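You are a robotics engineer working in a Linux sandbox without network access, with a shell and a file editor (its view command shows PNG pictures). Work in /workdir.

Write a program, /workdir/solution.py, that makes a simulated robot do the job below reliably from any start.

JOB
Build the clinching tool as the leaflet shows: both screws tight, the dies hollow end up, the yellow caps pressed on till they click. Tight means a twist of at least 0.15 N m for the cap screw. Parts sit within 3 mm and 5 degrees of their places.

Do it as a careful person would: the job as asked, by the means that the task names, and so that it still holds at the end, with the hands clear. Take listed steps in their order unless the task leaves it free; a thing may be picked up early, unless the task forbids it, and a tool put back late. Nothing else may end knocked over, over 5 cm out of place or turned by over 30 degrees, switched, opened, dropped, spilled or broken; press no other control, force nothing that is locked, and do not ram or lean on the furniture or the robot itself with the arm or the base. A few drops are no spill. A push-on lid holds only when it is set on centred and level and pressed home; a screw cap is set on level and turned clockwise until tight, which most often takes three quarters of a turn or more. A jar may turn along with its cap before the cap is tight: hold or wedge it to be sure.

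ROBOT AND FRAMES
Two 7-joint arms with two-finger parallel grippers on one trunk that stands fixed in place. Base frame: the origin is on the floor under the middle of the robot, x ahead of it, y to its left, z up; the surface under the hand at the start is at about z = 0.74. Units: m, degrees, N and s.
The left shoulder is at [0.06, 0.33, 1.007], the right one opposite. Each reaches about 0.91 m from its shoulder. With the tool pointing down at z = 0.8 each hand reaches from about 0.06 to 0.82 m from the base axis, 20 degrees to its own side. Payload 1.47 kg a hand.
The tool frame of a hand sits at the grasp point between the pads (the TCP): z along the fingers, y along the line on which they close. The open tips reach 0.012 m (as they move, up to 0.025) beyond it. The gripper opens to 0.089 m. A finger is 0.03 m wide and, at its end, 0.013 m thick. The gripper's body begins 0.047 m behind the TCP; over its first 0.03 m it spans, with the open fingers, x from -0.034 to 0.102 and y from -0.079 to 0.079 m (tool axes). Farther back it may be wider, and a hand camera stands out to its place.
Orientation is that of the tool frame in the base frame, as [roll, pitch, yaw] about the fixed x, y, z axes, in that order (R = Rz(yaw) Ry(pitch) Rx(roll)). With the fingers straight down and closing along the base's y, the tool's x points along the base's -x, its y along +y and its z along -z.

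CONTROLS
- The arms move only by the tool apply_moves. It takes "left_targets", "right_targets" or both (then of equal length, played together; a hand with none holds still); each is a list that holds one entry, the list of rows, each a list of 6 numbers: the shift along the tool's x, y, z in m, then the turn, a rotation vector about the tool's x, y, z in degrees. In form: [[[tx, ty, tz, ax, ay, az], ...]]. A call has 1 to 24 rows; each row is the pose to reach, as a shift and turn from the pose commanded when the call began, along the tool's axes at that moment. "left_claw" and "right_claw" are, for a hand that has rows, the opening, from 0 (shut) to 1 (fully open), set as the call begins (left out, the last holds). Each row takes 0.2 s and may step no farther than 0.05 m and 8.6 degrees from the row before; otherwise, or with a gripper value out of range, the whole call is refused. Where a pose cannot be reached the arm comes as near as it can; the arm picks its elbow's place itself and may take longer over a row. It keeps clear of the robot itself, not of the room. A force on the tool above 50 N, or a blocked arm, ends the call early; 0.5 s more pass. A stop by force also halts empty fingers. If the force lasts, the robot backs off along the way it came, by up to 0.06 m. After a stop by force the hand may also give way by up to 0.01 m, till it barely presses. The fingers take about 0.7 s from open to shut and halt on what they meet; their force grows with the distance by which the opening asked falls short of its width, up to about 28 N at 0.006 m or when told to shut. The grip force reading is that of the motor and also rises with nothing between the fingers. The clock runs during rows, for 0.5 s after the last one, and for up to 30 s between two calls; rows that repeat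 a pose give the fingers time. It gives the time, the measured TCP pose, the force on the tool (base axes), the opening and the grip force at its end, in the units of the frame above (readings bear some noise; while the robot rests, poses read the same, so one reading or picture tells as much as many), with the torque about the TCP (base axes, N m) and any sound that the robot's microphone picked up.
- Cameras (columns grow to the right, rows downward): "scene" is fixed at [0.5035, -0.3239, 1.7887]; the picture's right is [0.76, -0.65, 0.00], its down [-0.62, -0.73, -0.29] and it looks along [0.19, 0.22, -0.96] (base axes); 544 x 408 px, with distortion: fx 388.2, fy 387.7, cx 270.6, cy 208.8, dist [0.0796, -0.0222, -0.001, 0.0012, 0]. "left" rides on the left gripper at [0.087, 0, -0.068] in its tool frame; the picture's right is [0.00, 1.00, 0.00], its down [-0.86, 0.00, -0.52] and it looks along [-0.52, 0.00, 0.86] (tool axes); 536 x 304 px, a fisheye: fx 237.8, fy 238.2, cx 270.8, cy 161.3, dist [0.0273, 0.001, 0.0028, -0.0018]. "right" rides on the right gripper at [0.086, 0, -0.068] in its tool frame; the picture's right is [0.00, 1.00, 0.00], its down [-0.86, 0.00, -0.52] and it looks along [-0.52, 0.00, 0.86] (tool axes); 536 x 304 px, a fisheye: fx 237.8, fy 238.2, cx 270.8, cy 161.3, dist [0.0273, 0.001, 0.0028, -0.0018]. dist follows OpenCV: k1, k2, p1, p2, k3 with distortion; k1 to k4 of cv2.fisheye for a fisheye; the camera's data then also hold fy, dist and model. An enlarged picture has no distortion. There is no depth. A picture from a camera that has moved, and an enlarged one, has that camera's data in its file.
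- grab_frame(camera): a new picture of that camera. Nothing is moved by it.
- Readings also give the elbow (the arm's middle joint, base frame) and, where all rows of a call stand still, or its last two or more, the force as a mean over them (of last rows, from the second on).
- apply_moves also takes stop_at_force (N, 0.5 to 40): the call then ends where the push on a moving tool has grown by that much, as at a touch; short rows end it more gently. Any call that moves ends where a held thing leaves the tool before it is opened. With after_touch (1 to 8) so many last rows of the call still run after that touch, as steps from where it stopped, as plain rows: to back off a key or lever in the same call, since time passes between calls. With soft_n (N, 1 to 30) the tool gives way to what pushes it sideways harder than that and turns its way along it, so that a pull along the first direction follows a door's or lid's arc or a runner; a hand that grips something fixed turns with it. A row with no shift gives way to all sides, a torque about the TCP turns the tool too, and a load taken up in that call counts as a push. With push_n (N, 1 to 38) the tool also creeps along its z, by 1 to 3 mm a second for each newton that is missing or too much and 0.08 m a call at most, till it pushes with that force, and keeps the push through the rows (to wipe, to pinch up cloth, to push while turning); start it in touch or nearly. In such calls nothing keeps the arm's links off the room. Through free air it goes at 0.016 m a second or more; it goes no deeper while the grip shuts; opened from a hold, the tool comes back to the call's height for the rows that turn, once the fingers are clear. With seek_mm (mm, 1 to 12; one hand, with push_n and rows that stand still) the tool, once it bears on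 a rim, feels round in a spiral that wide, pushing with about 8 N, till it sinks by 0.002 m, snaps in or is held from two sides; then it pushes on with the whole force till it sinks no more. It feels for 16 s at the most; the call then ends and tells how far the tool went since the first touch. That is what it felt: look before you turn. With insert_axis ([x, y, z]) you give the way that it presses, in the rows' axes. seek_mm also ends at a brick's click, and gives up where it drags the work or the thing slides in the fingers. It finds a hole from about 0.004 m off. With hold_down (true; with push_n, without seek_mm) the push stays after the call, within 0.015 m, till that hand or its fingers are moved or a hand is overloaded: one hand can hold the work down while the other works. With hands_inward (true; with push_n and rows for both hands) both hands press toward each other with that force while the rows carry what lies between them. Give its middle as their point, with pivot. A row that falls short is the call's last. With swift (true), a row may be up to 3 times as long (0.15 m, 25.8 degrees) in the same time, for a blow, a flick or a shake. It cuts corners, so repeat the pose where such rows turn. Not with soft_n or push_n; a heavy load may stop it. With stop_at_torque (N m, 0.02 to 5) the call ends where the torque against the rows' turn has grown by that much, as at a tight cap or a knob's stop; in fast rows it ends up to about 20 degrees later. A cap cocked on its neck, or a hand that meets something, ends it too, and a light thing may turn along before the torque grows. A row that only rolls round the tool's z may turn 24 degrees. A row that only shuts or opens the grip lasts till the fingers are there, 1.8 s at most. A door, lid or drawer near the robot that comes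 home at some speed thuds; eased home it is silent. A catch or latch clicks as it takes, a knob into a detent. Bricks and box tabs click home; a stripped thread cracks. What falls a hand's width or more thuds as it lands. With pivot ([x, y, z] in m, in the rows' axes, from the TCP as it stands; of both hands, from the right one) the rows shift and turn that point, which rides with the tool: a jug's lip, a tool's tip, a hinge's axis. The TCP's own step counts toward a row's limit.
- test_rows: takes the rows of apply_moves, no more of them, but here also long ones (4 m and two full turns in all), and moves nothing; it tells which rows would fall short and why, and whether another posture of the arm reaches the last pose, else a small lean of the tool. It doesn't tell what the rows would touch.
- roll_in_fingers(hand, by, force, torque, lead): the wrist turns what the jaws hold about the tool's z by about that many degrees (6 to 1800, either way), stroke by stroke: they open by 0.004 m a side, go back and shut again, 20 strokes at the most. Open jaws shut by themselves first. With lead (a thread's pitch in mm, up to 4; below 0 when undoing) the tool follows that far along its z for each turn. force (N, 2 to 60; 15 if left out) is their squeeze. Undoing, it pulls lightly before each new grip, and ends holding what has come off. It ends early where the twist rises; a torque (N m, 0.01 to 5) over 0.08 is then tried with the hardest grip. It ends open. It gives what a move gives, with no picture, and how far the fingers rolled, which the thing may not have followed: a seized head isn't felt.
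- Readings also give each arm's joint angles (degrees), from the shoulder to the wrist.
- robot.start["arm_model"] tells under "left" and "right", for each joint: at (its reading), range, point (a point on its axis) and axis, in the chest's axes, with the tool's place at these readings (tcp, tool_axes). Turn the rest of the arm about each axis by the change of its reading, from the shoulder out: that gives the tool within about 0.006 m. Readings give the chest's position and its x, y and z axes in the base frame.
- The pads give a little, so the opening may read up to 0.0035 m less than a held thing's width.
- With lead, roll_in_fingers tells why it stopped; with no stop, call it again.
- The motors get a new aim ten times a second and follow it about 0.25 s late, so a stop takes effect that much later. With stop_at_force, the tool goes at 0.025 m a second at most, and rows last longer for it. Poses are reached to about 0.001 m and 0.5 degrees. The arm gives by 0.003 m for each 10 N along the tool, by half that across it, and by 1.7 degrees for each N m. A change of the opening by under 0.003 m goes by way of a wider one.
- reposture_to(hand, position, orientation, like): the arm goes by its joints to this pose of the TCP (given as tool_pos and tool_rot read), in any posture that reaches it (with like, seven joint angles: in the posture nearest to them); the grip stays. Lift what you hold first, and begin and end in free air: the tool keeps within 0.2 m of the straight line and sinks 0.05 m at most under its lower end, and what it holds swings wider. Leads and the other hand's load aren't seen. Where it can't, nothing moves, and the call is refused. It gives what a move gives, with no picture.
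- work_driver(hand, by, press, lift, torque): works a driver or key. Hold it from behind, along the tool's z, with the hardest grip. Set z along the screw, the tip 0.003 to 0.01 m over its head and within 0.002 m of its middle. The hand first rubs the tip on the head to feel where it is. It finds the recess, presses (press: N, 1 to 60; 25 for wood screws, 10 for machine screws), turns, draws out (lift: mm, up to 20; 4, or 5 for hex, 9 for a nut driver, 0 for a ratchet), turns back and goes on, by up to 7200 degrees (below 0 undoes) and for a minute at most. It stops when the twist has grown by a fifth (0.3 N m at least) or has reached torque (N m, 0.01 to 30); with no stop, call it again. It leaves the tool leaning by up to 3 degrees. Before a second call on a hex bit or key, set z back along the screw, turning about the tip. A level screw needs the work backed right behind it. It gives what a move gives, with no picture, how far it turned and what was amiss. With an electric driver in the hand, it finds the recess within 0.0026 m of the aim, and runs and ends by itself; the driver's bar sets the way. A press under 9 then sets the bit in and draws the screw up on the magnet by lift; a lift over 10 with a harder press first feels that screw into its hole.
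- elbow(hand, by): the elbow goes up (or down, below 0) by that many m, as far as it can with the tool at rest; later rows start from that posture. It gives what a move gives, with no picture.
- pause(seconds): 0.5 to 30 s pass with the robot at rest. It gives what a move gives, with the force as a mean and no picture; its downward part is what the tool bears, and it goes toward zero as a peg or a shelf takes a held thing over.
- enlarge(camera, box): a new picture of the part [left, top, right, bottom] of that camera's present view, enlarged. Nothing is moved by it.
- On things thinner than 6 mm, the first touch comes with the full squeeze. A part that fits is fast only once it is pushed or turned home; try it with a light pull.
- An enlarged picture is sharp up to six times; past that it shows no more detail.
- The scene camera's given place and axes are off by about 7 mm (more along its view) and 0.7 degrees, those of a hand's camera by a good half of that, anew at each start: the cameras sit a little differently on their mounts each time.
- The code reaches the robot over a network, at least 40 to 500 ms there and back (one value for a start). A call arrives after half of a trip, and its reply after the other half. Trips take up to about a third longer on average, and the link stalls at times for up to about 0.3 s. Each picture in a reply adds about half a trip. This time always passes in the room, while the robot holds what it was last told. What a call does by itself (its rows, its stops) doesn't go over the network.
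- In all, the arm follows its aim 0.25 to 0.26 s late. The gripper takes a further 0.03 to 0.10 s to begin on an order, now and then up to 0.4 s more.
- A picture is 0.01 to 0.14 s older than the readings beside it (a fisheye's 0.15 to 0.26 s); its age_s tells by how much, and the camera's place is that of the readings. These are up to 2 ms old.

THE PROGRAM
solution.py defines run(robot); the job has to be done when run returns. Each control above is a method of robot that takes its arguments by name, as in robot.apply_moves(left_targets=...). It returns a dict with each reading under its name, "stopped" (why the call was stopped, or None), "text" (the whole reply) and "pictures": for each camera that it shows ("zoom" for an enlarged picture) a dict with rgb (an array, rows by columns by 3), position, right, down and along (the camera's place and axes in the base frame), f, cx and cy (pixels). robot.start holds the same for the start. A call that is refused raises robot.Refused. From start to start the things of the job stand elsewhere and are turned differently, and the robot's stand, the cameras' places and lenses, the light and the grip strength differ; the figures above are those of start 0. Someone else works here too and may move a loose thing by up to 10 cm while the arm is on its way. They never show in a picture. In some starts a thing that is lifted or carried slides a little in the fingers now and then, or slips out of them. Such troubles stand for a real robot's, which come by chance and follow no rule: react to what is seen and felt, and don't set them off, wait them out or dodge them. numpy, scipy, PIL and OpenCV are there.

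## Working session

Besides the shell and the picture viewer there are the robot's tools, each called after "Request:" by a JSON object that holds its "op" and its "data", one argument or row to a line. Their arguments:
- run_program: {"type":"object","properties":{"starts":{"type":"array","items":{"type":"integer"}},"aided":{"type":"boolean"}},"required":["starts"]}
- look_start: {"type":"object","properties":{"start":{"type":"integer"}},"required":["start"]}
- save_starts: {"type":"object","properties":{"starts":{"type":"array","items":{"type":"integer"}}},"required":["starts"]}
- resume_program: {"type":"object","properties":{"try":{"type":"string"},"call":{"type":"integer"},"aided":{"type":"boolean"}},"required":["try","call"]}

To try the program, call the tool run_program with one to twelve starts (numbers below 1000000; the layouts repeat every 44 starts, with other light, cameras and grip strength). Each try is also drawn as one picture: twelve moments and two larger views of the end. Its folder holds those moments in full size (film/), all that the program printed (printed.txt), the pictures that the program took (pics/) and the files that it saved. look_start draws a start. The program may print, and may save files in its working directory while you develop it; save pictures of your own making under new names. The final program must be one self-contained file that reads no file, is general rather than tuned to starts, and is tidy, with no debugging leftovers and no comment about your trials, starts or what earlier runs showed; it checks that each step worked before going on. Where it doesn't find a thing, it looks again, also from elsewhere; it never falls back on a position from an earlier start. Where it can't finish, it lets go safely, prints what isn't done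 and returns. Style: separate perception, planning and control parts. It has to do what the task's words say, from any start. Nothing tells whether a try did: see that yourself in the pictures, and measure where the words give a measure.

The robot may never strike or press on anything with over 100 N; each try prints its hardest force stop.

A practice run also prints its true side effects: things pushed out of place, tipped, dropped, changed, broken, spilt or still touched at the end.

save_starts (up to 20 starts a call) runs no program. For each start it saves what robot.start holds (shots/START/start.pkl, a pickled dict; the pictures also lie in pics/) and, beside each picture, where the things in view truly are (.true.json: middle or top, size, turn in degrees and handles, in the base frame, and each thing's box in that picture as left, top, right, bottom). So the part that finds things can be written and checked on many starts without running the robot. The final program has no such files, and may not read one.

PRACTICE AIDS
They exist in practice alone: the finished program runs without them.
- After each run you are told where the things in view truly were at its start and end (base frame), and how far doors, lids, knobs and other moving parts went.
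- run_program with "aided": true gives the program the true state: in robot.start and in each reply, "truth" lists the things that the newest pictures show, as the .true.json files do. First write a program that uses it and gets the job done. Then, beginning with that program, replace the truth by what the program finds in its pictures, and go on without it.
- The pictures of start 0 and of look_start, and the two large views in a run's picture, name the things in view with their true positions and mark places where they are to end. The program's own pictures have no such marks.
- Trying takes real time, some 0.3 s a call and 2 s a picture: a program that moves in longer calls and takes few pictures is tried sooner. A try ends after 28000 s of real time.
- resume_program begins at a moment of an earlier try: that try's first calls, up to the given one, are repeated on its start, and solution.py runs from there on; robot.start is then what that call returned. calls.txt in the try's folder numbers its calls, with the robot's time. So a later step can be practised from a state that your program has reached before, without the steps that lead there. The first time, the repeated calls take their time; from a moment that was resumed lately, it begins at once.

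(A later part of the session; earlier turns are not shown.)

```bash
cd /workdir && sed -n 330,600p src/c_perception.py; cat src/d_bench.py
```

```text
def inside(outline, points):
    """How far within a convex outline the points lie, in the plan."""
    inward = unit(np.roll(outline, -1, 0) - outline)[:, ::-1] * [-1, 1]
    return np.min(points[..., :2] @ inward.T - np.sum(outline * inward, 1), -1)


def resting(kind, roll, yaws, level):
    """Poses of a thing that lies on a level surface, with its middle over the frame's origin."""
    poses = turn("z", yaws) @ turn("x", roll)
    lift = level - mapped(turn("x", roll), kind.shape.hull)[:, 2].min()
    return shifted(poses, lift * UP - mapped(poses, kind.shape.centre) * [1, 1, 0])


class Clues:
    """The pixels that may show one more thing of a kind, on a level or at any height.
    Those behind which it may hide, and those beyond the bench, say nothing."""

    def __init__(self, kind, views, known, outline, level=np.inf):
        self.views, self.layers = views, []
        self.doubt = 0.1 if level < np.inf else 0.6         # counts like so many pictures against
        for view in views:
            plain = [thing for thing in known if thing.kind.deck and view.contains(view.project(thing.centre), -400)]
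            alike = view.silhouette([thing for thing in plain if thing.kind.colours[0] in kind.colours], 3)
            hidden = view.silhouette(plain, 3, level + 0.005)
            hidden |= view.silhouette([view.fingers, *set(known) - set(plain)], 3)
            likely = np.isin(view.labels, kind.colours) & ~alike
            strange = grown(GRAIN * view.edges[..., 0] > 0.7, 1) & ~view.drawing(plain, 3)
            if GREY in kind.colours:
                likely |= strange
            if kind.holds:      # in front of what has its colour, only edges give it away
                width = int(kind.holds[0].width / 2 * view.focal / (view.pose[2, 3] - TABLE_HEIGHT))
                likely |= alike & closed(strange, width)
                hidden |= view.beyond(outline)
            self.layers.append(np.int8(np.where(hidden, -1, closed(likely, 2))))

    def agreement(self, spots, offsets):
        """For each spot and each set of offsets from it, the share of those points that the clues bear out."""
        votes, voters = np.zeros((2, len(spots), offsets.shape[-3]))
        for view, layer in zip(self.views, self.layers):
            within = np.flatnonzero(view.contains(view.project(spots), -20))
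            for chunk in batches(within, 50000 // np.prod(offsets.shape[-3:-1])):
                pixels = view.project(spots[chunk, None, None] + (offsets if offsets.ndim == 3 else offsets[chunk]))
                vote = np.where(view.contains(pixels), view.at(layer, pixels), -1)
                votes[chunk] += np.sum(vote > 0, -1)
                voters[chunk] += np.sum(vote >= 0, -1)
        return votes / (voters + self.doubt * offsets.shape[-2])

    def spots(self, height, pitch, where, least):
        """The points of a level grid on which most of the pictures agree."""
        seen = (view.on_plane(np.argwhere(layer > 0)[:, ::-1], height) for view, layer in zip(self.views, self.layers))
        cells = np.unique(np.concatenate([np.unique(np.round(spots[:, :2] / pitch) @ [1, 1j]) for spots in seen]))
        spots = np.c_[cells.real * pitch, cells.imag * pitch, np.full(len(cells), height)]
        spots = spots[where(spots)]
        return spots[self.agreement(spots, np.zeros((1, 1, 3)))[:, 0] > least]


def guesses_at_rest(kind, clues, where, level):
    """Sets of poses at rest on a surface, at which the top of a thing of a kind would cover the clues."""
    shape = kind.shape
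    pitch = np.clip(shape.radius / 22, 0.002, 0.014)
    for roll in kind.rolls:
        span = 360 if roll % 180 else kind.period or 1
        stances = resting(kind, roll, np.arange(0, span, np.degrees(2 * pitch / shape.radius)), level)
        sky = axes(stances[0]).T @ UP
        tops = kind.coat[(kind.coat[:, 1] @ sky > 0.5) & ~shape.hides(kind.coat[:, 0], 1000 * sky), 0]
        tops = mapped(stances, tops[np.linspace(0, len(tops) - 1, 13).astype(int)])
        anchors = tops[:, np.argmin(np.linalg.norm(tops[0, :, :2], axis=1))]
        spots = clues.spots(anchors[0, 2], pitch, where, 0.6)
        spots = spots[::len(spots) * len(stances) // 150000 + 1]
        hull = mapped(stances[0], shape.hull)
        compass = mapped(turn("z", np.arange(0, 360, 45)), [1, 0, 0])
        beside = compass * (np.max(hull @ compass.T, 0)[:, None] + 0.012) + hull[:, 2].mean() * UP
        cover = clues.agreement(spots, tops - anchors[:, None]).ravel()
        margin = clues.agreement(spots, mapped(stances @ inverse(stances[0]), beside) - anchors[:, None]).ravel()
        best = np.argsort(0.5 * margin - cover)[:4000]
        spot, stance = np.divmod(best[cover[best] > 0.45], len(stances))
        if len(spot):
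            yield shifted(stances[stance], spots[spot] - anchors[stance])


def guesses_anyhow(kind, clues, where):
    """Sets of poses of any slant and height at which a thing of a kind would fill the clues, bred from random ones."""
    shape, chance = kind.shape, np.random.default_rng(0)
    pitch = np.clip(shape.radius / 10, 0.003, 0.008)
    spots = np.concatenate([clues.spots(TABLE_HEIGHT + rise, pitch, where, 0.63)
                            for rise in np.arange(0.005, 0.11 + shape.radius, pitch)])
    if not len(spots):
        return
    skin = kind.coat[chance.choice(len(kind.coat), 24, replace=False)]
    body, halo = skin[:, 0] - 0.002 * skin[:, 1], skin[:, 0] + 0.01 * skin[:, 1]
    poses = frame(chance.choice(spots, 15000), Rotation.random(15000, chance).as_matrix())
    poses = poses @ frame(-chance.choice(body, 15000))
    for spread in 1, 0.6, 0.35, 0.2:
        centres = mapped(poses, shape.centre)
        samples = np.stack([mapped(poses, body), mapped(poses, halo)], 1)
        merit = clues.agreement(centres, samples - centres[:, None, None]) @ [1, -0.5]
        merit -= 100 * np.maximum(TABLE_HEIGHT - np.minimum(samples[:, 0, :, 2].min(1), poses[:, 2, 3]), 0)
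        best = np.argsort(-merit)[:2000]
        merit = merit[best] + rough_scores(kind, poses[best], clues.views, 5)
        ends = mapped(poses[best], shape.hull[[0, -1]]).reshape(-1, 6)
        poses = np.repeat(poses[best[peaks(merit, ends, spread * shape.radius / 4, 60)]], 100, 0)
        twists = chance.normal(size=(len(poses), 6)) * spread * np.repeat([0.002 + shape.radius / 12, 12], 3)
        centres = mapped(poses, shape.centre) + twists[:, :3]
        poses = frame(centres, rotation(twists[:, 3:]) @ axes(poses)) @ frame(-shape.centre)
    yield poses


def peaks(scores, places, apart, count):
    """The indices of the best scores whose places are some way apart."""
    scores, chosen = scores.copy(), []
    while len(chosen) < count and scores.max() > -np.inf:
        chosen.append(np.argmax(scores))
        scores[np.linalg.norm(places - places[chosen[-1]], axis=1) < apart] = -np.inf
    return chosen


def rested(thing, level):
    """The pose nearest to a thing's own in which it lies still on a level surface."""
    up, rolls = axes(thing.pose).T @ UP, np.radians(thing.kind.rolls)
    side = unit(up * [not thing.kind.period, 1, 0] + [0, 1e-6, 0])
    ups = np.outer(np.sin(rolls), side) + np.outer(np.cos(rolls), UP)
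    pose = twisted(thing.pose, np.r_[0, 0, 0, swing(axes(thing.pose) @ ups[np.argmax(ups @ up)], UP)], thing.centre)
    return shifted(pose, (level - mapped(pose, thing.kind.shape.hull)[:, 2].min()) * UP)


def end_for_end(thing):
    middle = origin(thing.kind.deck.pose) if thing.kind.deck else thing.kind.shape.centre
    return Thing(thing.kind, thing.pose @ frame(2 * middle) @ turn("x", 180))


def faced(thing, views, others):
    """A thing, or the same end for end if the pictures show its hollow or its shank on the other side."""
    def net(thing):
        score, shown = support(thing, views, others)
        return (score - 0.45) * shown

    if thing.kind in (DIE, CAP):
        views = [view for view in views if abs(z_axis(thing.pose) @ unit(origin(view.pose) - thing.centre)) > 0.55]
    elif thing.kind is not PLATE:
        return thing
    return end_for_end(thing) if net(end_for_end(thing)) > net(thing) + 0.04 else thing


def shunt(thing, views):
    """Moves a slab along its length to where its ends match best. Its sides look the same all along."""
    if thing.kind.deck:
        poses = thing.pose @ frame(np.outer(np.linspace(-0.2, 0.2, 61), [thing.kind.shape.radius, 0, 0]))
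        thing.pose = poses[np.argmax(rough_scores(thing.kind, poses, views, 1.5, 400))]


def slide(thing, views, others, level):
    """A copy of a thing, laid on a surface and fitted there."""
    thing = Thing(thing.kind, rested(thing, level))
    reach = max(0.002, thing.kind.shape.radius / 30)
    climb(thing, views, [reach, reach, 0, 0, 0, np.degrees(reach / thing.kind.shape.radius)], 120, (5, 3, 1.5))
    shunt(thing, views)
    refine(thing, views, others, [0.005, 0.005, 1e-5, 0.001, 0.001, 10], (3, 2, 2))
    return faced(thing, views, others)


def loosen(thing, views, others):
    """A copy of a thing, fitted with its height and its slant left free."""
    radius, results = thing.kind.shape.radius, []
    sway = min(10, np.degrees(0.012 / radius))
    for reach, blurs in (0.4, (1.5, 1.5, 1.5)), (1, (5, 5, 3, 3, 1.5)):
        free = Thing(thing.kind, thing.pose)
        climb(free, views, reach * np.array([0.002, 0.002, 0.001 + radius / 20, sway, sway, 3]), 300, blurs)
        shunt(free, views)
        refine(free, views, others, [0.005, 0.005, 0.003, sway, sway, 10], (3, 2, 2))
        results.append((evidence(free, views, others), free))
    return faced(ranked(results)[0][1], views, others)


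def settle(thing, views, others, level):
    """The best fit near a rough pose: at rest on the surface, the other way round, or leaning on something."""
    merit = partial(evidence, views=views, others=others)
    best = slide(thing, views, others, level)
    if thing.kind in (SCREW, PILLAR):
        best = max(best, slide(end_for_end(best), views, others, level), key=merit)
    if thing.kind.holds and len(views) > 1:
        free = loosen(thing if merit(thing) > 0.8 * merit(best) else best, views, others)
        if merit(free) > 1.1 * merit(best):
            return free
    return best


def showing(views, thing):
    near = [view for view in views if view.contains(view.project(thing.centre), -40)]
    return near[::len(near) // 7 + 1]


def rated(thing, views, known, outline):
    """How credible a thing is that has just been found, and the thing."""
    near = showing(views, thing)
    score, shown = support(thing, near, known)
    if thing.kind.holds:
        score *= min(1, shown / 0.5) * isolation(thing, near, known, outline) * possibility(thing, known)
        score *= inside(outline, mapped(thing.pose, thing.kind.balance * UP)) > -0.01
    return score, thing


def shortlist(kind, guesses, views, count):
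    """The things, some from each set of poses, that match the edges best."""
    rough = []
    for poses in guesses:
        scores = rough_scores(kind, poses, views, 3 if kind.shape.radius > 0.04 else 1.5)
        rough += [(scores[best], Thing(kind, poses[best]))
                  for best in peaks(scores, mapped(poses, kind.shape.centre), 0.25 * kind.shape.radius, count)]
    rough = ranked(rough)[:count + 2 * len(kind.rolls)]
    return [thing for score, thing in rough if score > max(0.05, 0.4 * rough[0][0])]


def search_at_rest(kind, views, known, outline, where, level):
    """The most credible thing of a kind on a level surface, rated."""
    views = [view for view in views if where(view.footprint(level)).any()]
    if not views:
        return 0.0, None
    guesses = guesses_at_rest(kind, Clues(kind, views, known, outline, level), where, level)
    rough = ranked(rated(slide(thing, showing(views, thing), known, level), views, known, outline)
                   for thing in shortlist(kind, guesses, views, 4))
    results = [(0.0, None)]
    for _, thing in rough[:4]:
        if results[-1][0] < SURE:
            results.append(rated(settle(thing, showing(views, thing), known, level), views, known, outline))
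    return ranked(results)[0]


def search_anyhow(kind, views, known, outline, where):
    """The most credible thing of a kind that leans on others or is stuck in them, rated."""
    rough = shortlist(kind, guesses_anyhow(kind, Clues(kind, views, known, outline), where), views, 6)
    if kind in (SCREW, PILLAR):
        rough += [end_for_end(thing) for thing in rough[:3]]
    fits = [loosen(thing, showing(views, thing), known) for thing in rough]
    return ranked([(0.0, None)] + [rated(thing, views, known, outline) for thing in fits])[0]


def ranked(scored):
    return sorted(scored, key=lambda entry: -entry[0])


def calibrate(base, views, others, passes):
    """Finds the base's pose and how each camera truly sits, from views of the base from several places."""
    cameras = list(dict.fromkeys(view.camera for view in views))
    prior = np.diag(np.r_[0.02, 0.02, 0.00002, 0.01, 0.01, 5, np.tile([0.004] * 3 + [0.4] * 3, len(cameras))] ** -2.0)
    for reaches in passes:
        mounts = [np.r_[origin(camera.mount), rotation_vector(axes(camera.mount))] for camera in cameras]
        normal, target = prior.copy(), -prior @ np.concatenate([np.zeros(6), *mounts])
        for view in views:
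            seen = Thing(BASE, base.pose)
            information = refine(seen, [view], others, [0.01, 0.01, 0.01, 1.5, 1.5, 3], reaches)
            if quality(seen, [view], others) < 0.45:
                continue
            offset = np.r_[seen.centre - base.centre, rotation_vector(axes(seen.pose) @ axes(base.pose).T)]
            # A camera that sits otherwise than assumed shows the base moved the opposite way.
            lever = np.radians(np.cross(np.eye(3), base.centre - origin(view.pose))).T
            mounting = np.block([[np.eye(3), lever], [np.zeros((3, 3)), np.eye(3)]])
            mounting = mounting @ np.kron(np.eye(2), axes(view.pose))
            design = np.zeros((6, len(prior)))
            column = 6 + 6 * cameras.index(view.camera)
            design[:, :6], design[:, column:column + 6] = np.eye(6), -mounting
            jitter = mounting @ np.diag(np.repeat([0.00015, 0.02], 3) ** 2) @ mounting.T
            weight = information @ np.linalg.inv(np.eye(6) + jitter @ information)
            normal += design.T @ weight @ design
            target += design.T @ weight @ offset
        step = np.linalg.solve(normal, target)
        base.pose = twisted(base.pose, step[:6], base.centre)
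        for camera, change in zip(cameras, step[6:].reshape(-1, 6)):
            camera.mount = camera.mount @ frame(change[:3], rotation(change[3:]))


class Bench:
    """What is known of the things on the bench."""

    def __init__(self, outline, things=()):
        self.outline, self.things = outline, list(things)
        self.vacancy = None         # the seat that is being filled, as the thing that belongs there

    def all(self, kind):
        return [thing for thing in self.things if thing.kind is kind]

    def others(self, *things):
        return [thing for thing in self.things if thing not in things]

    def covers(self, spots):
        return inside(self.outline, spots) > 0.005

    def surfaces(self):
        """The levels on which things can lie, each with a test of which spots it covers."""
        def over(thing, spots):
            deck = thing.kind.deck
            return np.all(abs(mapped(inverse(thing.pose @ deck.pose), spots))[..., :2] < deck.half[:2], -1)

        yield TABLE_HEIGHT, self.covers
        for thing in self.things:
            if thing.kind.deck and thing.kind.deck.half[2] > 0.004 and tilt(thing.pose) < 3:
                yield mapped(thing.pose, thing.kind.deck.hull)[:, 2].max(), partial(over, thing)

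    def candidates(self, kind, views, hint):
        """Things of a kind that the pictures may show, rated; the plainer explanations first."""
        if self.vacancy and self.vacancy.kind is kind and (seen := self.find_on_seat(kind, self.vacancy.pose, views)):
            yield quality(seen, views, self.things) - 0.15, seen
        for level, where in self.surfaces():
            yield search_at_rest(kind, views, self.things, self.outline, where, level)
            if not kind.holds:
                return
        if hint:
            score, thing = rated(loosen(hint, views, self.things), views, self.things, self.outline)
            yield 0.9 * score, thing
        score, thing = search_anyhow(kind, views, self.things, self.outline, self.covers)
        yield 0.85 * score, thing

    def discover(self, kind, views, hint=None):
        """Looks in the pictures for one more thing of a kind, and notes it."""
        best, found = LIKELY, None
        for score, thing in self.candidates(kind, views, hint):
            if score > best:
                best, found = score, thing
            if best > SURE:
                break
        if found:
            shown = support(found, showing(views, found), self.things)[1]
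            found.doubtful = best < SURE or tilt(found.pose) > 60 or shown < 1.5
            self.things.append(found)
        return found

    def complete(self, views, kinds=KINDS):
        """Looks in the pictures for all that is missing."""
        for kind in kinds:
            while len(self.all(kind)) < kind.count and self.discover(kind, views):
                pass

    def level_under(self, thing):
        foot = thing.hull[:, 2].min()
        levels = [level for level, where in self.surfaces() if level < foot + 0.005 and where(thing.centre)]
        return max(levels, default=TABLE_HEIGHT)

    def track(self, thing, views):
        """Fits a thing anew where it was. False if the pictures say that it is not there."""
        others, level = self.others(thing), self.level_under(thing)
        at_rest = rested(thing, level)
        if rows_needed(thing.pose, at_rest, 0.0035, 0.5) > 1:       # it leans on or stands in something
            score, seen = refit(thing, views, others, [(thing.pose, [0.001, 0.001, 0.0005, 1, 1, 2], 0)])
            if score < SURE and quality(loosen(thing, views, others), views, others) > score + 0.2:
                return False
        else:
            score, seen = refit(thing, views, others, [(at_rest, [0.003, 0.003, 1e-5, 0.001, 0.001, 5], 0)])
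            if score < SURE:
                afresh = settle(thing, views, others, level)
                if quality(afresh, views, others) > score + 0.05:
                    score, seen = quality(afresh, views, others), afresh
        if score > POSSIBLE:
            thing.pose = faced(seen, views, others).pose
        return score > POSSIBLE

    def find_on_seat(self, kind, seat, views, *ignored):
        """The thing of a kind that is on a seat or stuck over it, if the pictures show one."""
        others, spread = self.others(*ignored), [0.003 if kind is BLOCK else 0.0003, 0.0003, 0.004, 0.3, 0.3, 1]
        rises = 0, -0.003, 0.003, 0.006, 0.01, 0.015
        seeds = [(shifted(seat, rise * UP), spread, 0.04 * bool(rise)) for rise in rises]
        score, seen = refit(Thing(kind, seat), views, others, seeds, seat)
        return faced(seen, views, others) if score > LIKELY else None

    def question(self, views):
        """Marks the loose things that the pictures contradict."""
        for thing in self.things:
            score, shown = support(thing, views, self.others(thing))
            thing.doubtful |= thing.loose and shown > 0.5 and score < LIKELY


def fit_in_hand(thing, view, others):
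    """Finds where a held thing sits in the fingers, between which it may have slid down or turned."""
    across, down = view.tool[:3, 1], way_in(view.tool)
    pads = frame(mapped(view.tool, 0.018 * UP), np.stack([np.cross(across, down), across, down], 1))
    slips = [(frame((0, 0, slid)), 0.04) for slid in (0.003, -0.003, 0.006, 0.01, 0.015)]
    slips += [(frame((aside, 0, 0)), 0.08 + 20 * abs(aside)) for aside in (0.003, -0.003, 0.006, -0.006, 0.01, -0.01)]
    slips += [(turn("y", pitch), 0.06) for pitch in (5, -5, 12, -12, 25, -25)]
    firm, sliding = ([0.0004, 0.0003, play, 0.3, 2, 0.5] for play in (0.001, 0.003))
    seeds = [(thing.pose, firm, 0)]
    seeds += [(pads @ slip @ inverse(pads) @ thing.pose, sliding, handicap) for slip, handicap in slips]
    if thing.kind.period:
        seeds += [(pose, firm, 0.06) for pose in thing.pose @ turn("z", [5, -5, 12, -12, 21, -21, 30, -30])]
    score, seen = refit(thing, [view], others, seeds, pads)
    if score < 0.5:
        slips = np.random.default_rng(0).uniform([-0.015, 0, -0.01, -80], [0.015, 0, 0.05, 80], (30000, 4))
        poses = pads @ turn("y", slips[:, 3]) @ frame(slips[:, :3]) @ inverse(pads) @ thing.pose
        seeds = [(poses[best], [0.003, 0.0003, 0.003, 0.3, 5, 0.5], 0.15)
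                 for best in peaks(rough_scores(thing.kind, poses, [view], 5), slips * [1, 1, 1, 0.001], 0.01, 12)]
        score, seen = ranked([(score, seen), refit(thing, [view], others, seeds, pads)])[0]
    if score > POSSIBLE:
        thing.pose = seen.pose
    return score
```

```bash
cd /workdir && cat src/g_eyes.py src/j_job.py; cat tools/clean.py tools/dev.py
```

```text
def ring(point, radius):
    return point + radius * circle(radius, 1)


class Eyes:
    """Moves the empty hands about to look at the bench."""

    def __init__(self, arms):
        self.arms, self.bench, self.base = arms, None, None
        self.active, self.last_seen = None, {}

    @staticmethod
    def pose_of(arm, x, y, z, yaw, lean):
        return frame((x, arm.outward * y, z)) @ turn("z", arm.outward * yaw) @ turn("x", 180) @ turn("y", lean)

    def park(self, arm):
        """Takes an empty hand to its side of the bench, in a good posture."""
        home, relief = self.pose_of(arm, 0.38, 0.55, 1.1, 34, 5), Relief(self.bench.things if self.bench else [])
        if rows_needed(arm.tool, home) > 1:
            if arm.can_follow(arm.flight(relief, home)):
                arm.fly(relief, home, gap=FULL_GAP)
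            else:
                arm.back_out(1.08)
            arm.reposture(home)

    def use(self, arm):
        """Takes the other arm out of this one's way, and this one out of a corner."""
        for other in self.arms:
            if other is not arm:
                self.park(other)
        self.active = arm
        if arm.tool[2, 3] < 0.95 and not arm.can_follow(shifted(arm.tool, [0.08 * UP])):
            self.park(arm)
        arm.raise_elbow()

    def view(self, points, distance, direction=-UP, arms=None, spin=None):
        """A list with a picture of some points, or an empty one if no camera can get there."""
        relief, point = Relief(self.bench.things), (points.min(0) + points.max(0)) / 2
        for _ in range(5):
            options = [(cost + (arm is not self.active), arm, tool) for arm in arms or self.arms
                       for cost, tool in viewpoints(arm.reach, relief, arm.tool, point, distance, direction, spin)[:1]]
            if not options:
                break
            _, arm, tool = min(options, key=lambda option: option[0])
            self.use(arm)
            if arm.can_follow(arm.flight(relief, tool)):
                arm.fly(relief, tool, gap=FULL_GAP)
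                return [arm.look(points)]
            arm.reach.refused.append(tool)
        return []

    def views_round(self, points, distance, count, first=90, slant=0.42):
        """Pictures of some points from several sides."""
        sides = first + np.arange(count) * 360 / count
        return [view for side in sides for view in self.view(points, distance, mapped(turn("z", side), [slant, 0, -1]))]

    def sweep(self, xs, ys, arms=None):
        """Overlapping pictures from above."""
        views = []
        for column, y in enumerate(ys):
            for x in xs[::-1 if column % 2 else 1]:
                views += self.view(ring(np.array([x, y, TABLE_HEIGHT]), 0.215), 0.44, arms=arms)
        return views

    def find_base(self):
        """The first look, from high up: the bench, the leaflet and the base."""
        for arm in self.arms:
            arm.go(shifted(arm.tool, max(1.11 - arm.tool[2, 3], 0) * UP), gap=FULL_GAP)
        for arm in self.arms:
            arm.reposture(self.pose_of(arm, 0.42, 0.42, 1.14, 14, 10))
        views = []
        for stance in (0.48, 0.17, 1.16, -20, 40), (0.6, 0.25, 1.2, -15, 52), (0.46, 0.2, 1.2, -10, 15):
            for arm in self.arms:
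                arm.go(self.pose_of(arm, *stance), rest=2)
                views.append(arm.look())
            self.bench = Bench(table_outline(views))
            leaflet = self.bench.discover(LEAFLET, views)
            self.base = self.bench.discover(BASE, views)
            if leaflet and self.base and quality(leaflet, views, [self.base]) > 0.5:
                break
        if not leaflet or not self.base:
            raise Trouble("the base and the leaflet were not found")
        return views

    def take_stock(self):
        """Finds everything, and learns on the base how the cameras sit."""
        overview = self.find_base()
        x, y, _ = self.base.centre
        close, survey = [], []
        for arm in self.arms:
            for spin, slant in (-100, 0.4), (-30, 0), (30, 0.4), (100, 0):
                direction = slant * unit((self.base.centre - arm.reach.shoulder) * [1, 1, 0]) - UP
                close += self.view(self.base.hull, 0.28, direction, [arm], spin)
            survey += self.sweep([x - 0.07, x + 0.17], y + 0.06 + arm.outward * np.array([0.09, 0.27, 0.45]), [arm])
        if any(sum(view.camera is arm.camera for view in close) < 2 for arm in self.arms):
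            raise Trouble("the base could not be seen well enough")
        showing = [view for view in close + survey if view.contains(view.project(self.base.centre))]
        calibrate(self.base, showing, [], [(24, 16, 10, 6, 3, 2), (10, 6, 3, 2), (3, 2, 2)])
        self.bench.track(self.bench.all(LEAFLET)[0], overview)
        self.bench.complete(close + survey)
        calibrate(self.base, showing, self.bench.others(self.base), [(3, 2, 2)] * 2)

    def inspect(self, thing):
        """Looks at a doubtful thing closely from three sides, and finds its pose anew."""
        radius = thing.kind.shape.radius
        views = self.views_round(ring(thing.centre, radius + 0.015), 0.17 + radius, 3)
        thing.doubtful = False
        if not views:
            return
        self.forget(thing)
        seen = self.bench.discover(thing.kind, views, thing)
        if seen:
            seen.doubtful = False
            if seen.kind in (DIE, CAP) and abs(tilt(seen.pose) - 90) < 40:
                ends = self.views_round(ring(seen.centre, radius + 0.015), 0.17, 2, heading(z_axis(seen.pose)), 1.1)
                seen.pose = faced(seen, ends, self.bench.others(seen)).pose

    def forget(self, thing):
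        self.bench.things.remove(thing)
        self.last_seen[thing.kind] = np.r_[thing.centre[:2], TABLE_HEIGHT + 0.02]

    def searches(self, kind):
        """Sets of pictures: round where a thing of a kind was last seen, of the whole bench, and into the tool."""
        if kind in self.last_seen:
            yield self.views_round(ring(self.last_seen[kind], 0.14), 0.3, 4)
            yield self.views_round(ring(self.last_seen[kind], 0.25), 0.42, 4, 45)
        low, high = self.bench.outline.min(0), self.bench.outline.max(0)
        for shift in 0.1, 0.2:
            xs, ys = np.arange(low[0] + shift, min(high[0], 0.95), 0.2), np.arange(low[1] + shift, high[1], 0.2)
            yield self.sweep(xs, ys)
            yield self.views_round(self.base.hull, 0.24, 5, 360 * shift, 4 * shift)

    def find(self, kind):
        """All the things of a kind. First looks at whatever is in doubt, and searches for whatever is missing."""
        kinds = [other for other in KINDS if other.holds or other is kind]
        searches = {other: self.searches(other) for other in kinds}
        for _ in range(60):
            doubtful = [thing for thing in self.bench.things if thing.doubtful and thing.loose]
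            missing = [other for other in kinds if len(self.bench.all(other)) < other.count]
            if doubtful:
                self.inspect(doubtful[0])
            elif not missing:
                return self.bench.all(kind)
            elif (views := next(searches[missing[0]], None)) is None:
                raise Missing(f"a {missing[0].name} could not be found")
            else:
                self.bench.question(views)
                self.bench.complete(views, kinds)
        raise Missing("the parts could not be made out")


MISHAPS = Trouble, ValueError, IndexError, cv2.error      # a picture that makes no sense can upset the numerics


class Job:
    """The leaflet's steps in their order, each checked before the next."""

    def __init__(self, robot):
        readings = dict(robot.start)
        self.arms = [Arm(robot, side, readings) for side in ("left", "right")]
        self.reaches = [arm.reach for arm in self.arms]
        self.eyes = Eyes(self.arms)
        self.bench = self.hands = self.screwing = None
        self.key_seat = None
        self.tight = {}             # the twist that each tightened screw has borne
        self.tasks = [("look over the bench", self.take_stock), ("find all the parts", self.find_parts)]
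        for step in STEPS:
            self.tasks += [(f"fit {step.kind.name} {n + 1} of {len(step.xs)}", partial(self.fit, step, x))
                           for n, x in enumerate(step.xs)]
            if step.kind is SCREW:
                self.tasks += [("run the screws down", self.run_screws_down),
                               ("tighten the screws", self.tighten_screws),
                               ("put the key back", self.return_key)]
        self.tasks.append(("check the finished tool", self.check))

    def do(self):
        while self.tasks:
            name, task = self.tasks[0]
            for tries_left in range(11, -1, -1):
                try:
                    task()
                    break
                except MISHAPS as trouble:
                    print(f"Trying to {name}: {trouble}.")
                    self.recover(trouble)
                    if not tries_left:
                        raise
            self.tasks.pop(0)
            for reach in self.reaches:
                reach.refused.clear()

    def recover(self, trouble):
        """Empties the hands and notes what a mishap has changed."""
        if isinstance(trouble, Lost):
            self.eyes.forget(trouble.thing)
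        elif self.bench and self.eyes.active:
            for thing in self.bench.things:
                thing.doubtful |= thing.loose and np.linalg.norm(thing.centre - origin(self.eyes.active.tool)) < 0.12
        for arm in self.arms:
            if arm.load:
                self.empty(arm)
        if not isinstance(trouble, Lost):
            self.withdraw()

    def empty(self, arm):
        ways = [self.holster] if arm.load.kind is KEY else []
        for way in self.hands.lift_clear, *ways, self.hands.put_aside, self.hands.put_down_here:
            try:
                if arm.load:
                    way(arm)
            except Lost as loss:
                self.eyes.forget(loss.thing)
            except MISHAPS as trouble:
                print(f"Putting a thing down: {trouble}.")

    def withdraw(self):
        """Takes the hands clear of the bench."""
        for arm in self.arms * 2:
            try:
                self.eyes.park(arm)
            except Trouble as trouble:
                print(f"Withdrawing: {trouble}.")

    def take_stock(self):
        self.eyes.take_stock()
        self.bench, self.hands = self.eyes.bench, Hands(self.eyes)
        self.screwing = Screwing(self.hands)

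    def find_parts(self):
        holder, key = self.eyes.find(HOLDER)[0], self.bench.all(KEY)[0]
        self.bench.track(holder, self.eyes.views_round(holder.hull, 0.22, 3))
        self.key_seat = frame(mapped(holder.pose, KEY_RETURN.height * UP)) @ turn("z", heading(key.pose[:3, 0]))

    def seat(self, step, x):
        """Screws and dies go by the block as it was seen to lie, all else by the base."""
        base = self.eyes.base.pose
        if step.kind in (SCREW, DIE):
            base = frame(np.r_[self.bench.all(BLOCK)[0].pose[:2, 3], base[2, 3]], axes(base))
        return base @ frame((x, 0, step.height))

    def take(self, thing, seat=None, slack=0.0):
        """Picks a thing up for its next move. If no hand can, makes room for one and returns nothing."""
        try:
            return self.hands.take(thing, partial(plan_move, self.reaches, self.bench, thing, seat, slack))
        except Blocked:
            for reach in self.reaches:
                reach.refused.clear()
        obstacle = thing if seat is None else find_obstacle(self.reaches, self.bench, thing, seat, slack)
        if obstacle is not thing:
            return self.move_away(obstacle)
        try:
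            return self.hands.drag(thing, partial(plan_drag, self.reaches, self.bench, thing))
        except Blocked:
            thing.doubtful = True
            raise

    def move_away(self, thing):
        if move := self.take(thing):
            self.hands.set_down(self.arms[move.arm], move.goal)

    def in_the_way(self, kind):
        """The loose things that lie over the seats, but for the kind that is to be fitted next."""
        for thing in self.bench.things:
            cloud = mapped(inverse(self.eyes.base.pose) @ thing.pose, thing.kind.shape.cloud)
            over = np.all(abs(cloud[:, :2]) < PLATE_SLAB.half[:2] + 0.008, 1) & (cloud[:, 2] > BASE_TOP - 0.003)
            if thing.loose and thing.kind is not kind and over.any():
                yield thing

    def fetch(self, kind, seat, slack):
        """Takes up a part in a grip in which it can be put in a seat, if need be by way of other grips."""
        for _ in range(8):
            parts = [thing for thing in self.eyes.find(kind) if thing.loose]
            nearest = min(parts, key=lambda part: np.linalg.norm(part.centre - origin(seat)))
            if stray := next(self.in_the_way(kind), None):
                self.move_away(stray)
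            elif move := self.take(nearest, seat, slack):
                if move.seated:
                    return self.arms[move.arm], move.goal
                self.hands.set_down(self.arms[move.arm], move.goal)
        raise Trouble(f"no good grip on the {kind.name} was found")

    @staticmethod
    def is_home(seen, seat):
        off = mapped(inverse(seat), origin(seen.pose))
        return np.hypot(*off[:2]) < 0.0012 and -0.006 < off[2] < 0.002 and tilt(seen.pose) < 3

    def fit(self, step, x):
        kind, seat = step.kind, self.seat(step, x)
        self.bench.vacancy = Thing(kind, seat)
        fallen_in = [thing for thing in self.eyes.find(kind) if thing.loose and self.is_home(thing, seat)]
        part = fallen_in[0] if fallen_in else self.put_in(step, seat)
        part.pose, part.fitted = frame(np.r_[part.pose[:2, 3], seat[2, 3]], axes(seat)), True
        self.bench.vacancy = None

    def put_in(self, step, seat):
        """Puts a part in a seat and sees that it is home."""
        arm, goal = self.fetch(step.kind, seat, step.slack)
        part = arm.load
        self.hands.insert(arm, goal, step)
        seen = self.bench.find_on_seat(step.kind, seat, [arm.look(part.hull, 20)], part)
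        if not seen or not self.is_home(seen, seat):
            views = self.eyes.views_round(ring(part.centre, step.kind.shape.radius + 0.01), 0.2, 3)
            seen = self.bench.find_on_seat(step.kind, seat, views, part)
        if not seen:
            raise Lost(part, "is not in its seat")
        part.pose = seen.pose
        if not self.is_home(seen, seat):
            raise Trouble(f"the {step.kind.name} is not home")
        return part

    def run_screws_down(self):
        for screw in self.bench.all(SCREW):
            self.screwing.run_down(screw, self.eyes.base.pose[2, 3] + BLOCK_TOP)

    def tighten_screws(self):
        self.return_key()       # only from there can it be taken by its handle
        key, screws = self.eyes.find(KEY)[0], [screw for screw in self.bench.all(SCREW) if screw not in self.tight]
        heads = [mapped(screw.pose, SCREW_LENGTH * UP) for screw in screws]
        move = self.hands.take(key, partial(plan_key, self.reaches, self.bench, key, heads))
        self.key_seat = aligned_twin(key, self.key_seat)
        for screw in screws:
            self.tight[screw] = self.screwing.tighten(self.arms[move.arm], screw)

    def holster(self, arm):
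        key = arm.load
        self.hands.insert(arm, self.key_seat, KEY_RETURN)
        key.pose = self.key_seat
        key.doubtful = not self.bench.track(key, [arm.look(key.hull)])

    def return_key(self):
        """Makes sure that the key stands in its holder."""
        for _ in range(4):
            for arm in self.arms:
                if arm.load:
                    self.holster(arm)
            key = self.eyes.find(KEY)[0]
            if rows_needed(key.pose, aligned_twin(key, self.key_seat), 0.008, 20) < 1:
                return
            _, self.key_seat = self.fetch(KEY, self.key_seat, KEY_RETURN.slack)
        raise Trouble("the key does not stay in its holder")

    def check(self):
        """A last look at the parts that close the tool. They hold all the others in."""
        views = self.eyes.views_round(self.eyes.base.hull + 0.06 * UP, 0.27, 3)
        for thing in self.bench.all(PLATE) + self.bench.all(CAP):
            seen = self.bench.find_on_seat(thing.kind, thing.pose, views, thing)
            if not seen or rows_needed(seen.pose, thing.pose, 0.003, 5) > 1:
                raise Trouble(f"a {thing.kind.name} is not clearly in its place")


def run(robot):
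    job = Job(robot)
    try:
        job.do()
        print(f"The clinching tool is built, with both screws at {min(job.tight.values()):.2f} N m or more.")
    except (*MISHAPS, Missing) as trouble:
        print(f"Stopped: {trouble}. Not done: {', '.join(name for name, _ in job.tasks)}.")
    finally:
        job.withdraw()
"""views of a clean run, rebuilt from its pictures"""
def cleanviews(run):
    d=f'/workdir/runs/{run}/pics/'; cams={h:S.Camera() for h in('left','right')}; out=[]
    # the tool points straight down at the start
    j=json.load(open(d+'000_left.json')); 
    T0=S.frame((0,0,0),Rot.from_euler('xyz',[180,0,180],degrees=True).as_matrix())
    eye=S.frame(S.CAMERA_PLACE,S.axes(T0).T@S.camera_axes(j))
    for f in sorted(glob.glob(d+'*_zoom.json'),key=lambda f:int(f.split('/')[-1].split('_')[0])):
        p=json.load(open(f)); p['rgb']=cv2.imread(f[:-4]+'png')[...,::-1]; out.append((int(f.split('/')[-1].split('_')[0]),p))
    return out,eye,cams
import sys,glob,pickle,json,time,types
import numpy as np, cv2
sys.path.insert(0,'/workdir/tools')
def source(): return ''.join(open(f).read() for f in sorted(glob.glob('/workdir/src/*.py')))
import os
if open('/workdir/tmp/sol.py').read()!=source(): open('/workdir/tmp/sol.py.%d'%os.getpid(),'w').write(source()); os.replace('/workdir/tmp/sol.py.%d'%os.getpid(),'/workdir/tmp/sol.py')
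sys.path.insert(0,'/workdir/tmp')
import sol as S
from scipy.spatial.transform import Rotation as Rot
np.set_printoptions(precision=4,suppress=True,linewidth=170)
def tool(r,h): return S.frame(r[h+'_tool_pos'],Rot.from_euler('xyz',r[h+'_tool_rot'],degrees=True).as_matrix())
def oldviews(run,cams=None):
    cams=cams or {h:S.Camera() for h in ('left','right')}; out=[]
    for e in pickle.load(open(f'/workdir/runs/{run}/log.pkl','rb')):
        if e[0]=='pic' and e[1]!='scene':
            _,h,tag,pic,r=e; v=S.View(pic,cams[h],tool(r,h),r[h+'_finger_gap']); v.tag=tag; v.h=h; out.append(v)
    return out
PAL=np.array([[0,90,0],[160,160,160],[150,200,255],[0,255,255],[255,60,0],[0,0,255]],np.uint8)
def pic(v,things=(),sc=1,others=None):
    im=cv2.resize(np.clip(255*(v.image[...,::-1]/64/255)**0.8,0,255).astype(np.uint8),None,fx=sc,fy=sc,interpolation=cv2.INTER_CUBIC if sc>1 else cv2.INTER_AREA)
    for t in things:
        for u in v.outline(t,[o for o in (things if others is None else others) if o is not t])[1]:
            a,b=np.round((u+0.5)*sc-0.5).astype(int)
            if sc>=2: cv2.circle(im,(a,b),1,(255,0,255),-1)
            else: im[min(b,im.shape[0]-1),min(a,im.shape[1]-1)]=(255,0,255)
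    return im
def crop(v,t,things=(),size=260,pad=1.4):
    c=v.project(t.centre); r=int(max(12,pad*t.kind.shape.radius*v.focal/np.linalg.norm(t.centre-S.origin(v.pose)))); sc=size/(2*r)
    M=np.array([[sc,0,size/2-c[0]*sc],[0,sc,size/2-c[1]*sc]])
    im=cv2.warpAffine(np.clip(255*(v.image[...,::-1]/64/255)**0.8,0,255).astype(np.uint8),M,(size,size),flags=cv2.INTER_CUBIC)
    for u in v.outline(t,[o for o in things if o is not t])[1]: cv2.circle(im,tuple(np.round(M@[*u,1]).astype(int)),1,(255,0,255),-1)
    return im
def sheet(ims,cols,name='/workdir/tmp/a.png'):
    ims=list(ims)
    while len(ims)%cols: ims.append(ims[0]*0)
    cv2.imwrite(name,np.vstack([np.hstack(ims[i:i+cols]) for i in range(0,len(ims),cols)]))
def truth(s):
    th={}
    for c in ['scene','left','right']:
        for t in json.load(open(f'/workdir/shots/{s}/pics/000_{c}.true.json'))['things']: th[(t['name'],tuple(t['centre']))]=t
    return list(th.values())
class Refused(Exception): pass
def load(run):
    d=glob.glob(f'/workdir/runs/{run}*')[0] if not glob.glob(f'/workdir/runs/{run}') else f'/workdir/runs/{run}'
    start,log=pickle.load(open(d+'/rec.pkl','rb'))
    files=sorted(glob.glob(d+'/pics/*_zoom.png'),key=lambda f:int(f.split('/')[-1].split('_')[0])); k=0
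    for n,kw,r in log:
        if files and isinstance(r,dict) and 'zoom' in r.get('pictures',{}):
            r['pictures']['zoom']['rgb']=cv2.imread(files[k])[...,::-1]; k+=1
    return start,log
def views(run):
    """all views of a run, with fresh cameras"""
    start,log=load(run); cams={h:S.Camera() for h in('left','right')}; last=start; out=[]
    for i,(n,kw,r) in enumerate(log):
        if n=='enlarge':
            h=kw['camera']; v=S.View(r['pictures']['zoom'],cams[h],tool(last,h),last[h+'_finger_gap']); v.h=h; v.call=i+1; v.clock=last['clock']; v.truth=r.get('truth'); out.append(v)
        elif isinstance(r,dict) and 'left_tool_pos' in r: last=r
    return out
def stock(run):
    """overview + calibration as the program does"""
    V=views(run); b=S.Bench(S.table_outline(V[:2])); b.discover(S.LEAFLET,V[:2]); base=b.discover(S.BASE,V[:2])
    S.calibrate(base,[v for v in V[2:22] if v.contains(v.project(base.centre))],[],[(24,16,10,6,3,2),(10,6,3,2),(3,2,2)]); return V,b,base
class Replay:
    def __init__(s,run,upto=None):
        s.start,s.log=load(run); s.i=0; s.Refused=Refused; s.upto=upto or len(s.log)
    def __getattr__(s,name):
        def call(**kw):
            if s.i>=s.upto: raise KeyboardInterrupt('end')
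            n,k,r=s.log[s.i]; s.i+=1
            if n!=name: raise KeyboardInterrupt(f'diverged at {s.i}: {n} vs {name}')
            if isinstance(r,str): raise Refused(r)
            return r
        return call
NAMES={'die block':'die block','clinch die':'die','guide pillar':'pillar','die spring':'spring','punch plate':'punch plate','cap screw':'cap screw','stop cap':'yellow cap','t-handle hex key':'hex key'}
def compare(things,tr,qs=None):
    out=[]
    for t in things:
        if not t.kind.holds: continue
        c=[x for x in tr if NAMES.get(x['name'])==t.kind.name]
        x=min(c,key=lambda x:np.linalg.norm(t.centre-x['centre'])); e=(t.centre-x['centre'])*1000
        out.append('%s %s%.1f%s T%.0f/%d'%(t.kind.name.split()[-1][:5],'' if qs is None else 'q%.2f '%qs[id(t)],np.linalg.norm(e),'!!' if np.linalg.norm(e)>4 else '',S.tilt(t.pose),x['tilt']))
    return ' | '.join(out)
import os
def cached(run):
    f=f'/workdir/tmp/cal_{run}.pkl'
    if not os.path.exists(f):
        V,b,base=stock(run)
        pickle.dump(({h:next(v.camera.mount for v in V if v.h==h) for h in('left','right')},[(t.kind.name,t.pose) for t in b.things],b.outline),open(f,'wb'))
    m,th,o=pickle.load(open(f,'rb')); V=views(run)
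    for v in V: v.camera.mount=m[v.h]
    b=S.Bench(o); K={k.name:k for k in (*S.KINDS,S.BASE,S.LEAFLET)}
    b.things=[S.Thing(K[n],p) for n,p in th]
    return V,b,b.all(S.BASE)[0]
def calls(run,a,b,L=None):
    start,log=L or load(run)
    for i in range(a,b+1):
        n,kw,r=log[i-1]
        if isinstance(r,str): print(i,n,'REFUSED',r[:150]); continue
        if 'left_tool_pos' not in r: print(i,n,{k:str(v)[:80] for k,v in r.items() if 'short' in k}); continue
        h='left' if 'left_targets' in kw or kw.get('hand')=='left' else 'right'; T=tool(r,h)
        o=' '.join('%s=%s'%(k.replace('stop_at_','').replace(h+'_',''),np.round(v,2)) for k,v in kw.items() if 'targets' not in k and k not in('hand','position','orientation','like','pivot'))
        print(i,'%.0f'%r['clock'],h[0],n[:3],len(kw.get(h+'_targets',[[]])[0]),'%.4f %.4f %.4f'%tuple(T[:3,3]),'F%.1f %.1f %.1f'%tuple(r[h+'_wrist_force']),'Tz%.2f'%r[h+'_ft_torque'][2],'g%.1f/%.0f'%(r[h+'_finger_gap']*1000,r[h+'_grasp_force']),o,(r['stopped'] or '').split('): ')[-1][:40],r.get('heard',''))
def truething(v,kind,near=None):
    c=[t for t in v.truth if NAMES.get(t['name'])==kind.name]
    near=S.mapped(v.tool,[0,0,0.04]) if near is None else near
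    x=min(c,key=lambda t:np.linalg.norm(np.subtract(t['centre'],near)))
    P=S.turn('z',x['yaw']); return S.Thing(kind,S.shifted(P,np.array(x['centre'])-S.mapped(P,kind.shape.centre)))
def thumb(v,things=(),size=400):
    im=pic(v,things,1); h,w=im.shape[:2]; s=size/max(h,w)
    im=cv2.resize(im,None,fx=s,fy=s,interpolation=cv2.INTER_AREA); o=np.zeros((size,size,3),np.uint8); o[:im.shape[0],:im.shape[1]]=im[:size,:size]
    cv2.putText(o,str(v.call),(4,16),0,0.55,(0,255,255),1); return o
def at(V,c): return min(V,key=lambda v:abs(v.call-c))
```

```bash
cd /workdir && ls runs/034_start38 && cat runs/034_start38/printed.txt | head -40 && ls runs/034_start38/pics | grep zoom.png | tr '\n' ' ' | sed 's/_zoom.png//g' && head -c 1200 runs/034_start38/pics/197_zoom.json; nproc; free -g
```

```text
calls.txt
film
film.png
pics
printed.txt
solution.py
Trying to fit cap screw 2 of 2: the cap screw has slipped out of the fingers.
Trying to fit spring 1 of 2: the spring has slipped out of the fingers.
Trying to fit punch plate 1 of 1: the punch plate has slipped out of the fingers.
The clinching tool is built, with both screws at 0.36 N m or more.
008 010 019 024 028 034 039 042 046 049 054 059 067 072 076 081 085 089 092 096 099 1002 1014 1019 1026 1034 103 1043 1051 1059 1063 1067 1070 107 112 116 121 127 132 142 149 159 164 171 182 187 197 201 205 210 213 219 224 230 233 236 239 244 249 256 263 267 270 273 276 279 282 285 289 293 296 299 302 305 309 312 315 318 326 329 332 335 338 341 345 348 351 354 359 363 367 371 376 381 386 390 397 400 403 406 409 412 416 419 422 431 434 437 441 444 447 450 454 457 463 467 471 478 482 486 490 496 500 505 509 515 521 523 531 540 548 550 552 558 571 612 649 655 663 674 685 699 701 715 724 736 751 753 766 773 782 790 796 803 813 818 827 835 840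 849 858 863 872 875 878 882 885 890 894 904 911 913 919 924 932 942 948 955 964 970 979 982 985 988 994 {"position": [0.4689, -0.0213, 1.0385], "right": [-1.0, 0.0085, -0.0032], "down": [0.0057, 0.8554, 0.5178], "along": [0.007, 0.5178, -0.8555], "f": 428.7, "cx": 267.2, "cy": 383.0, "age_s": 0.205}2
               total        used        free      shared  buff/cache   available
Mem:               3           0           3           0           0           3
Swap:              0           0           0
```

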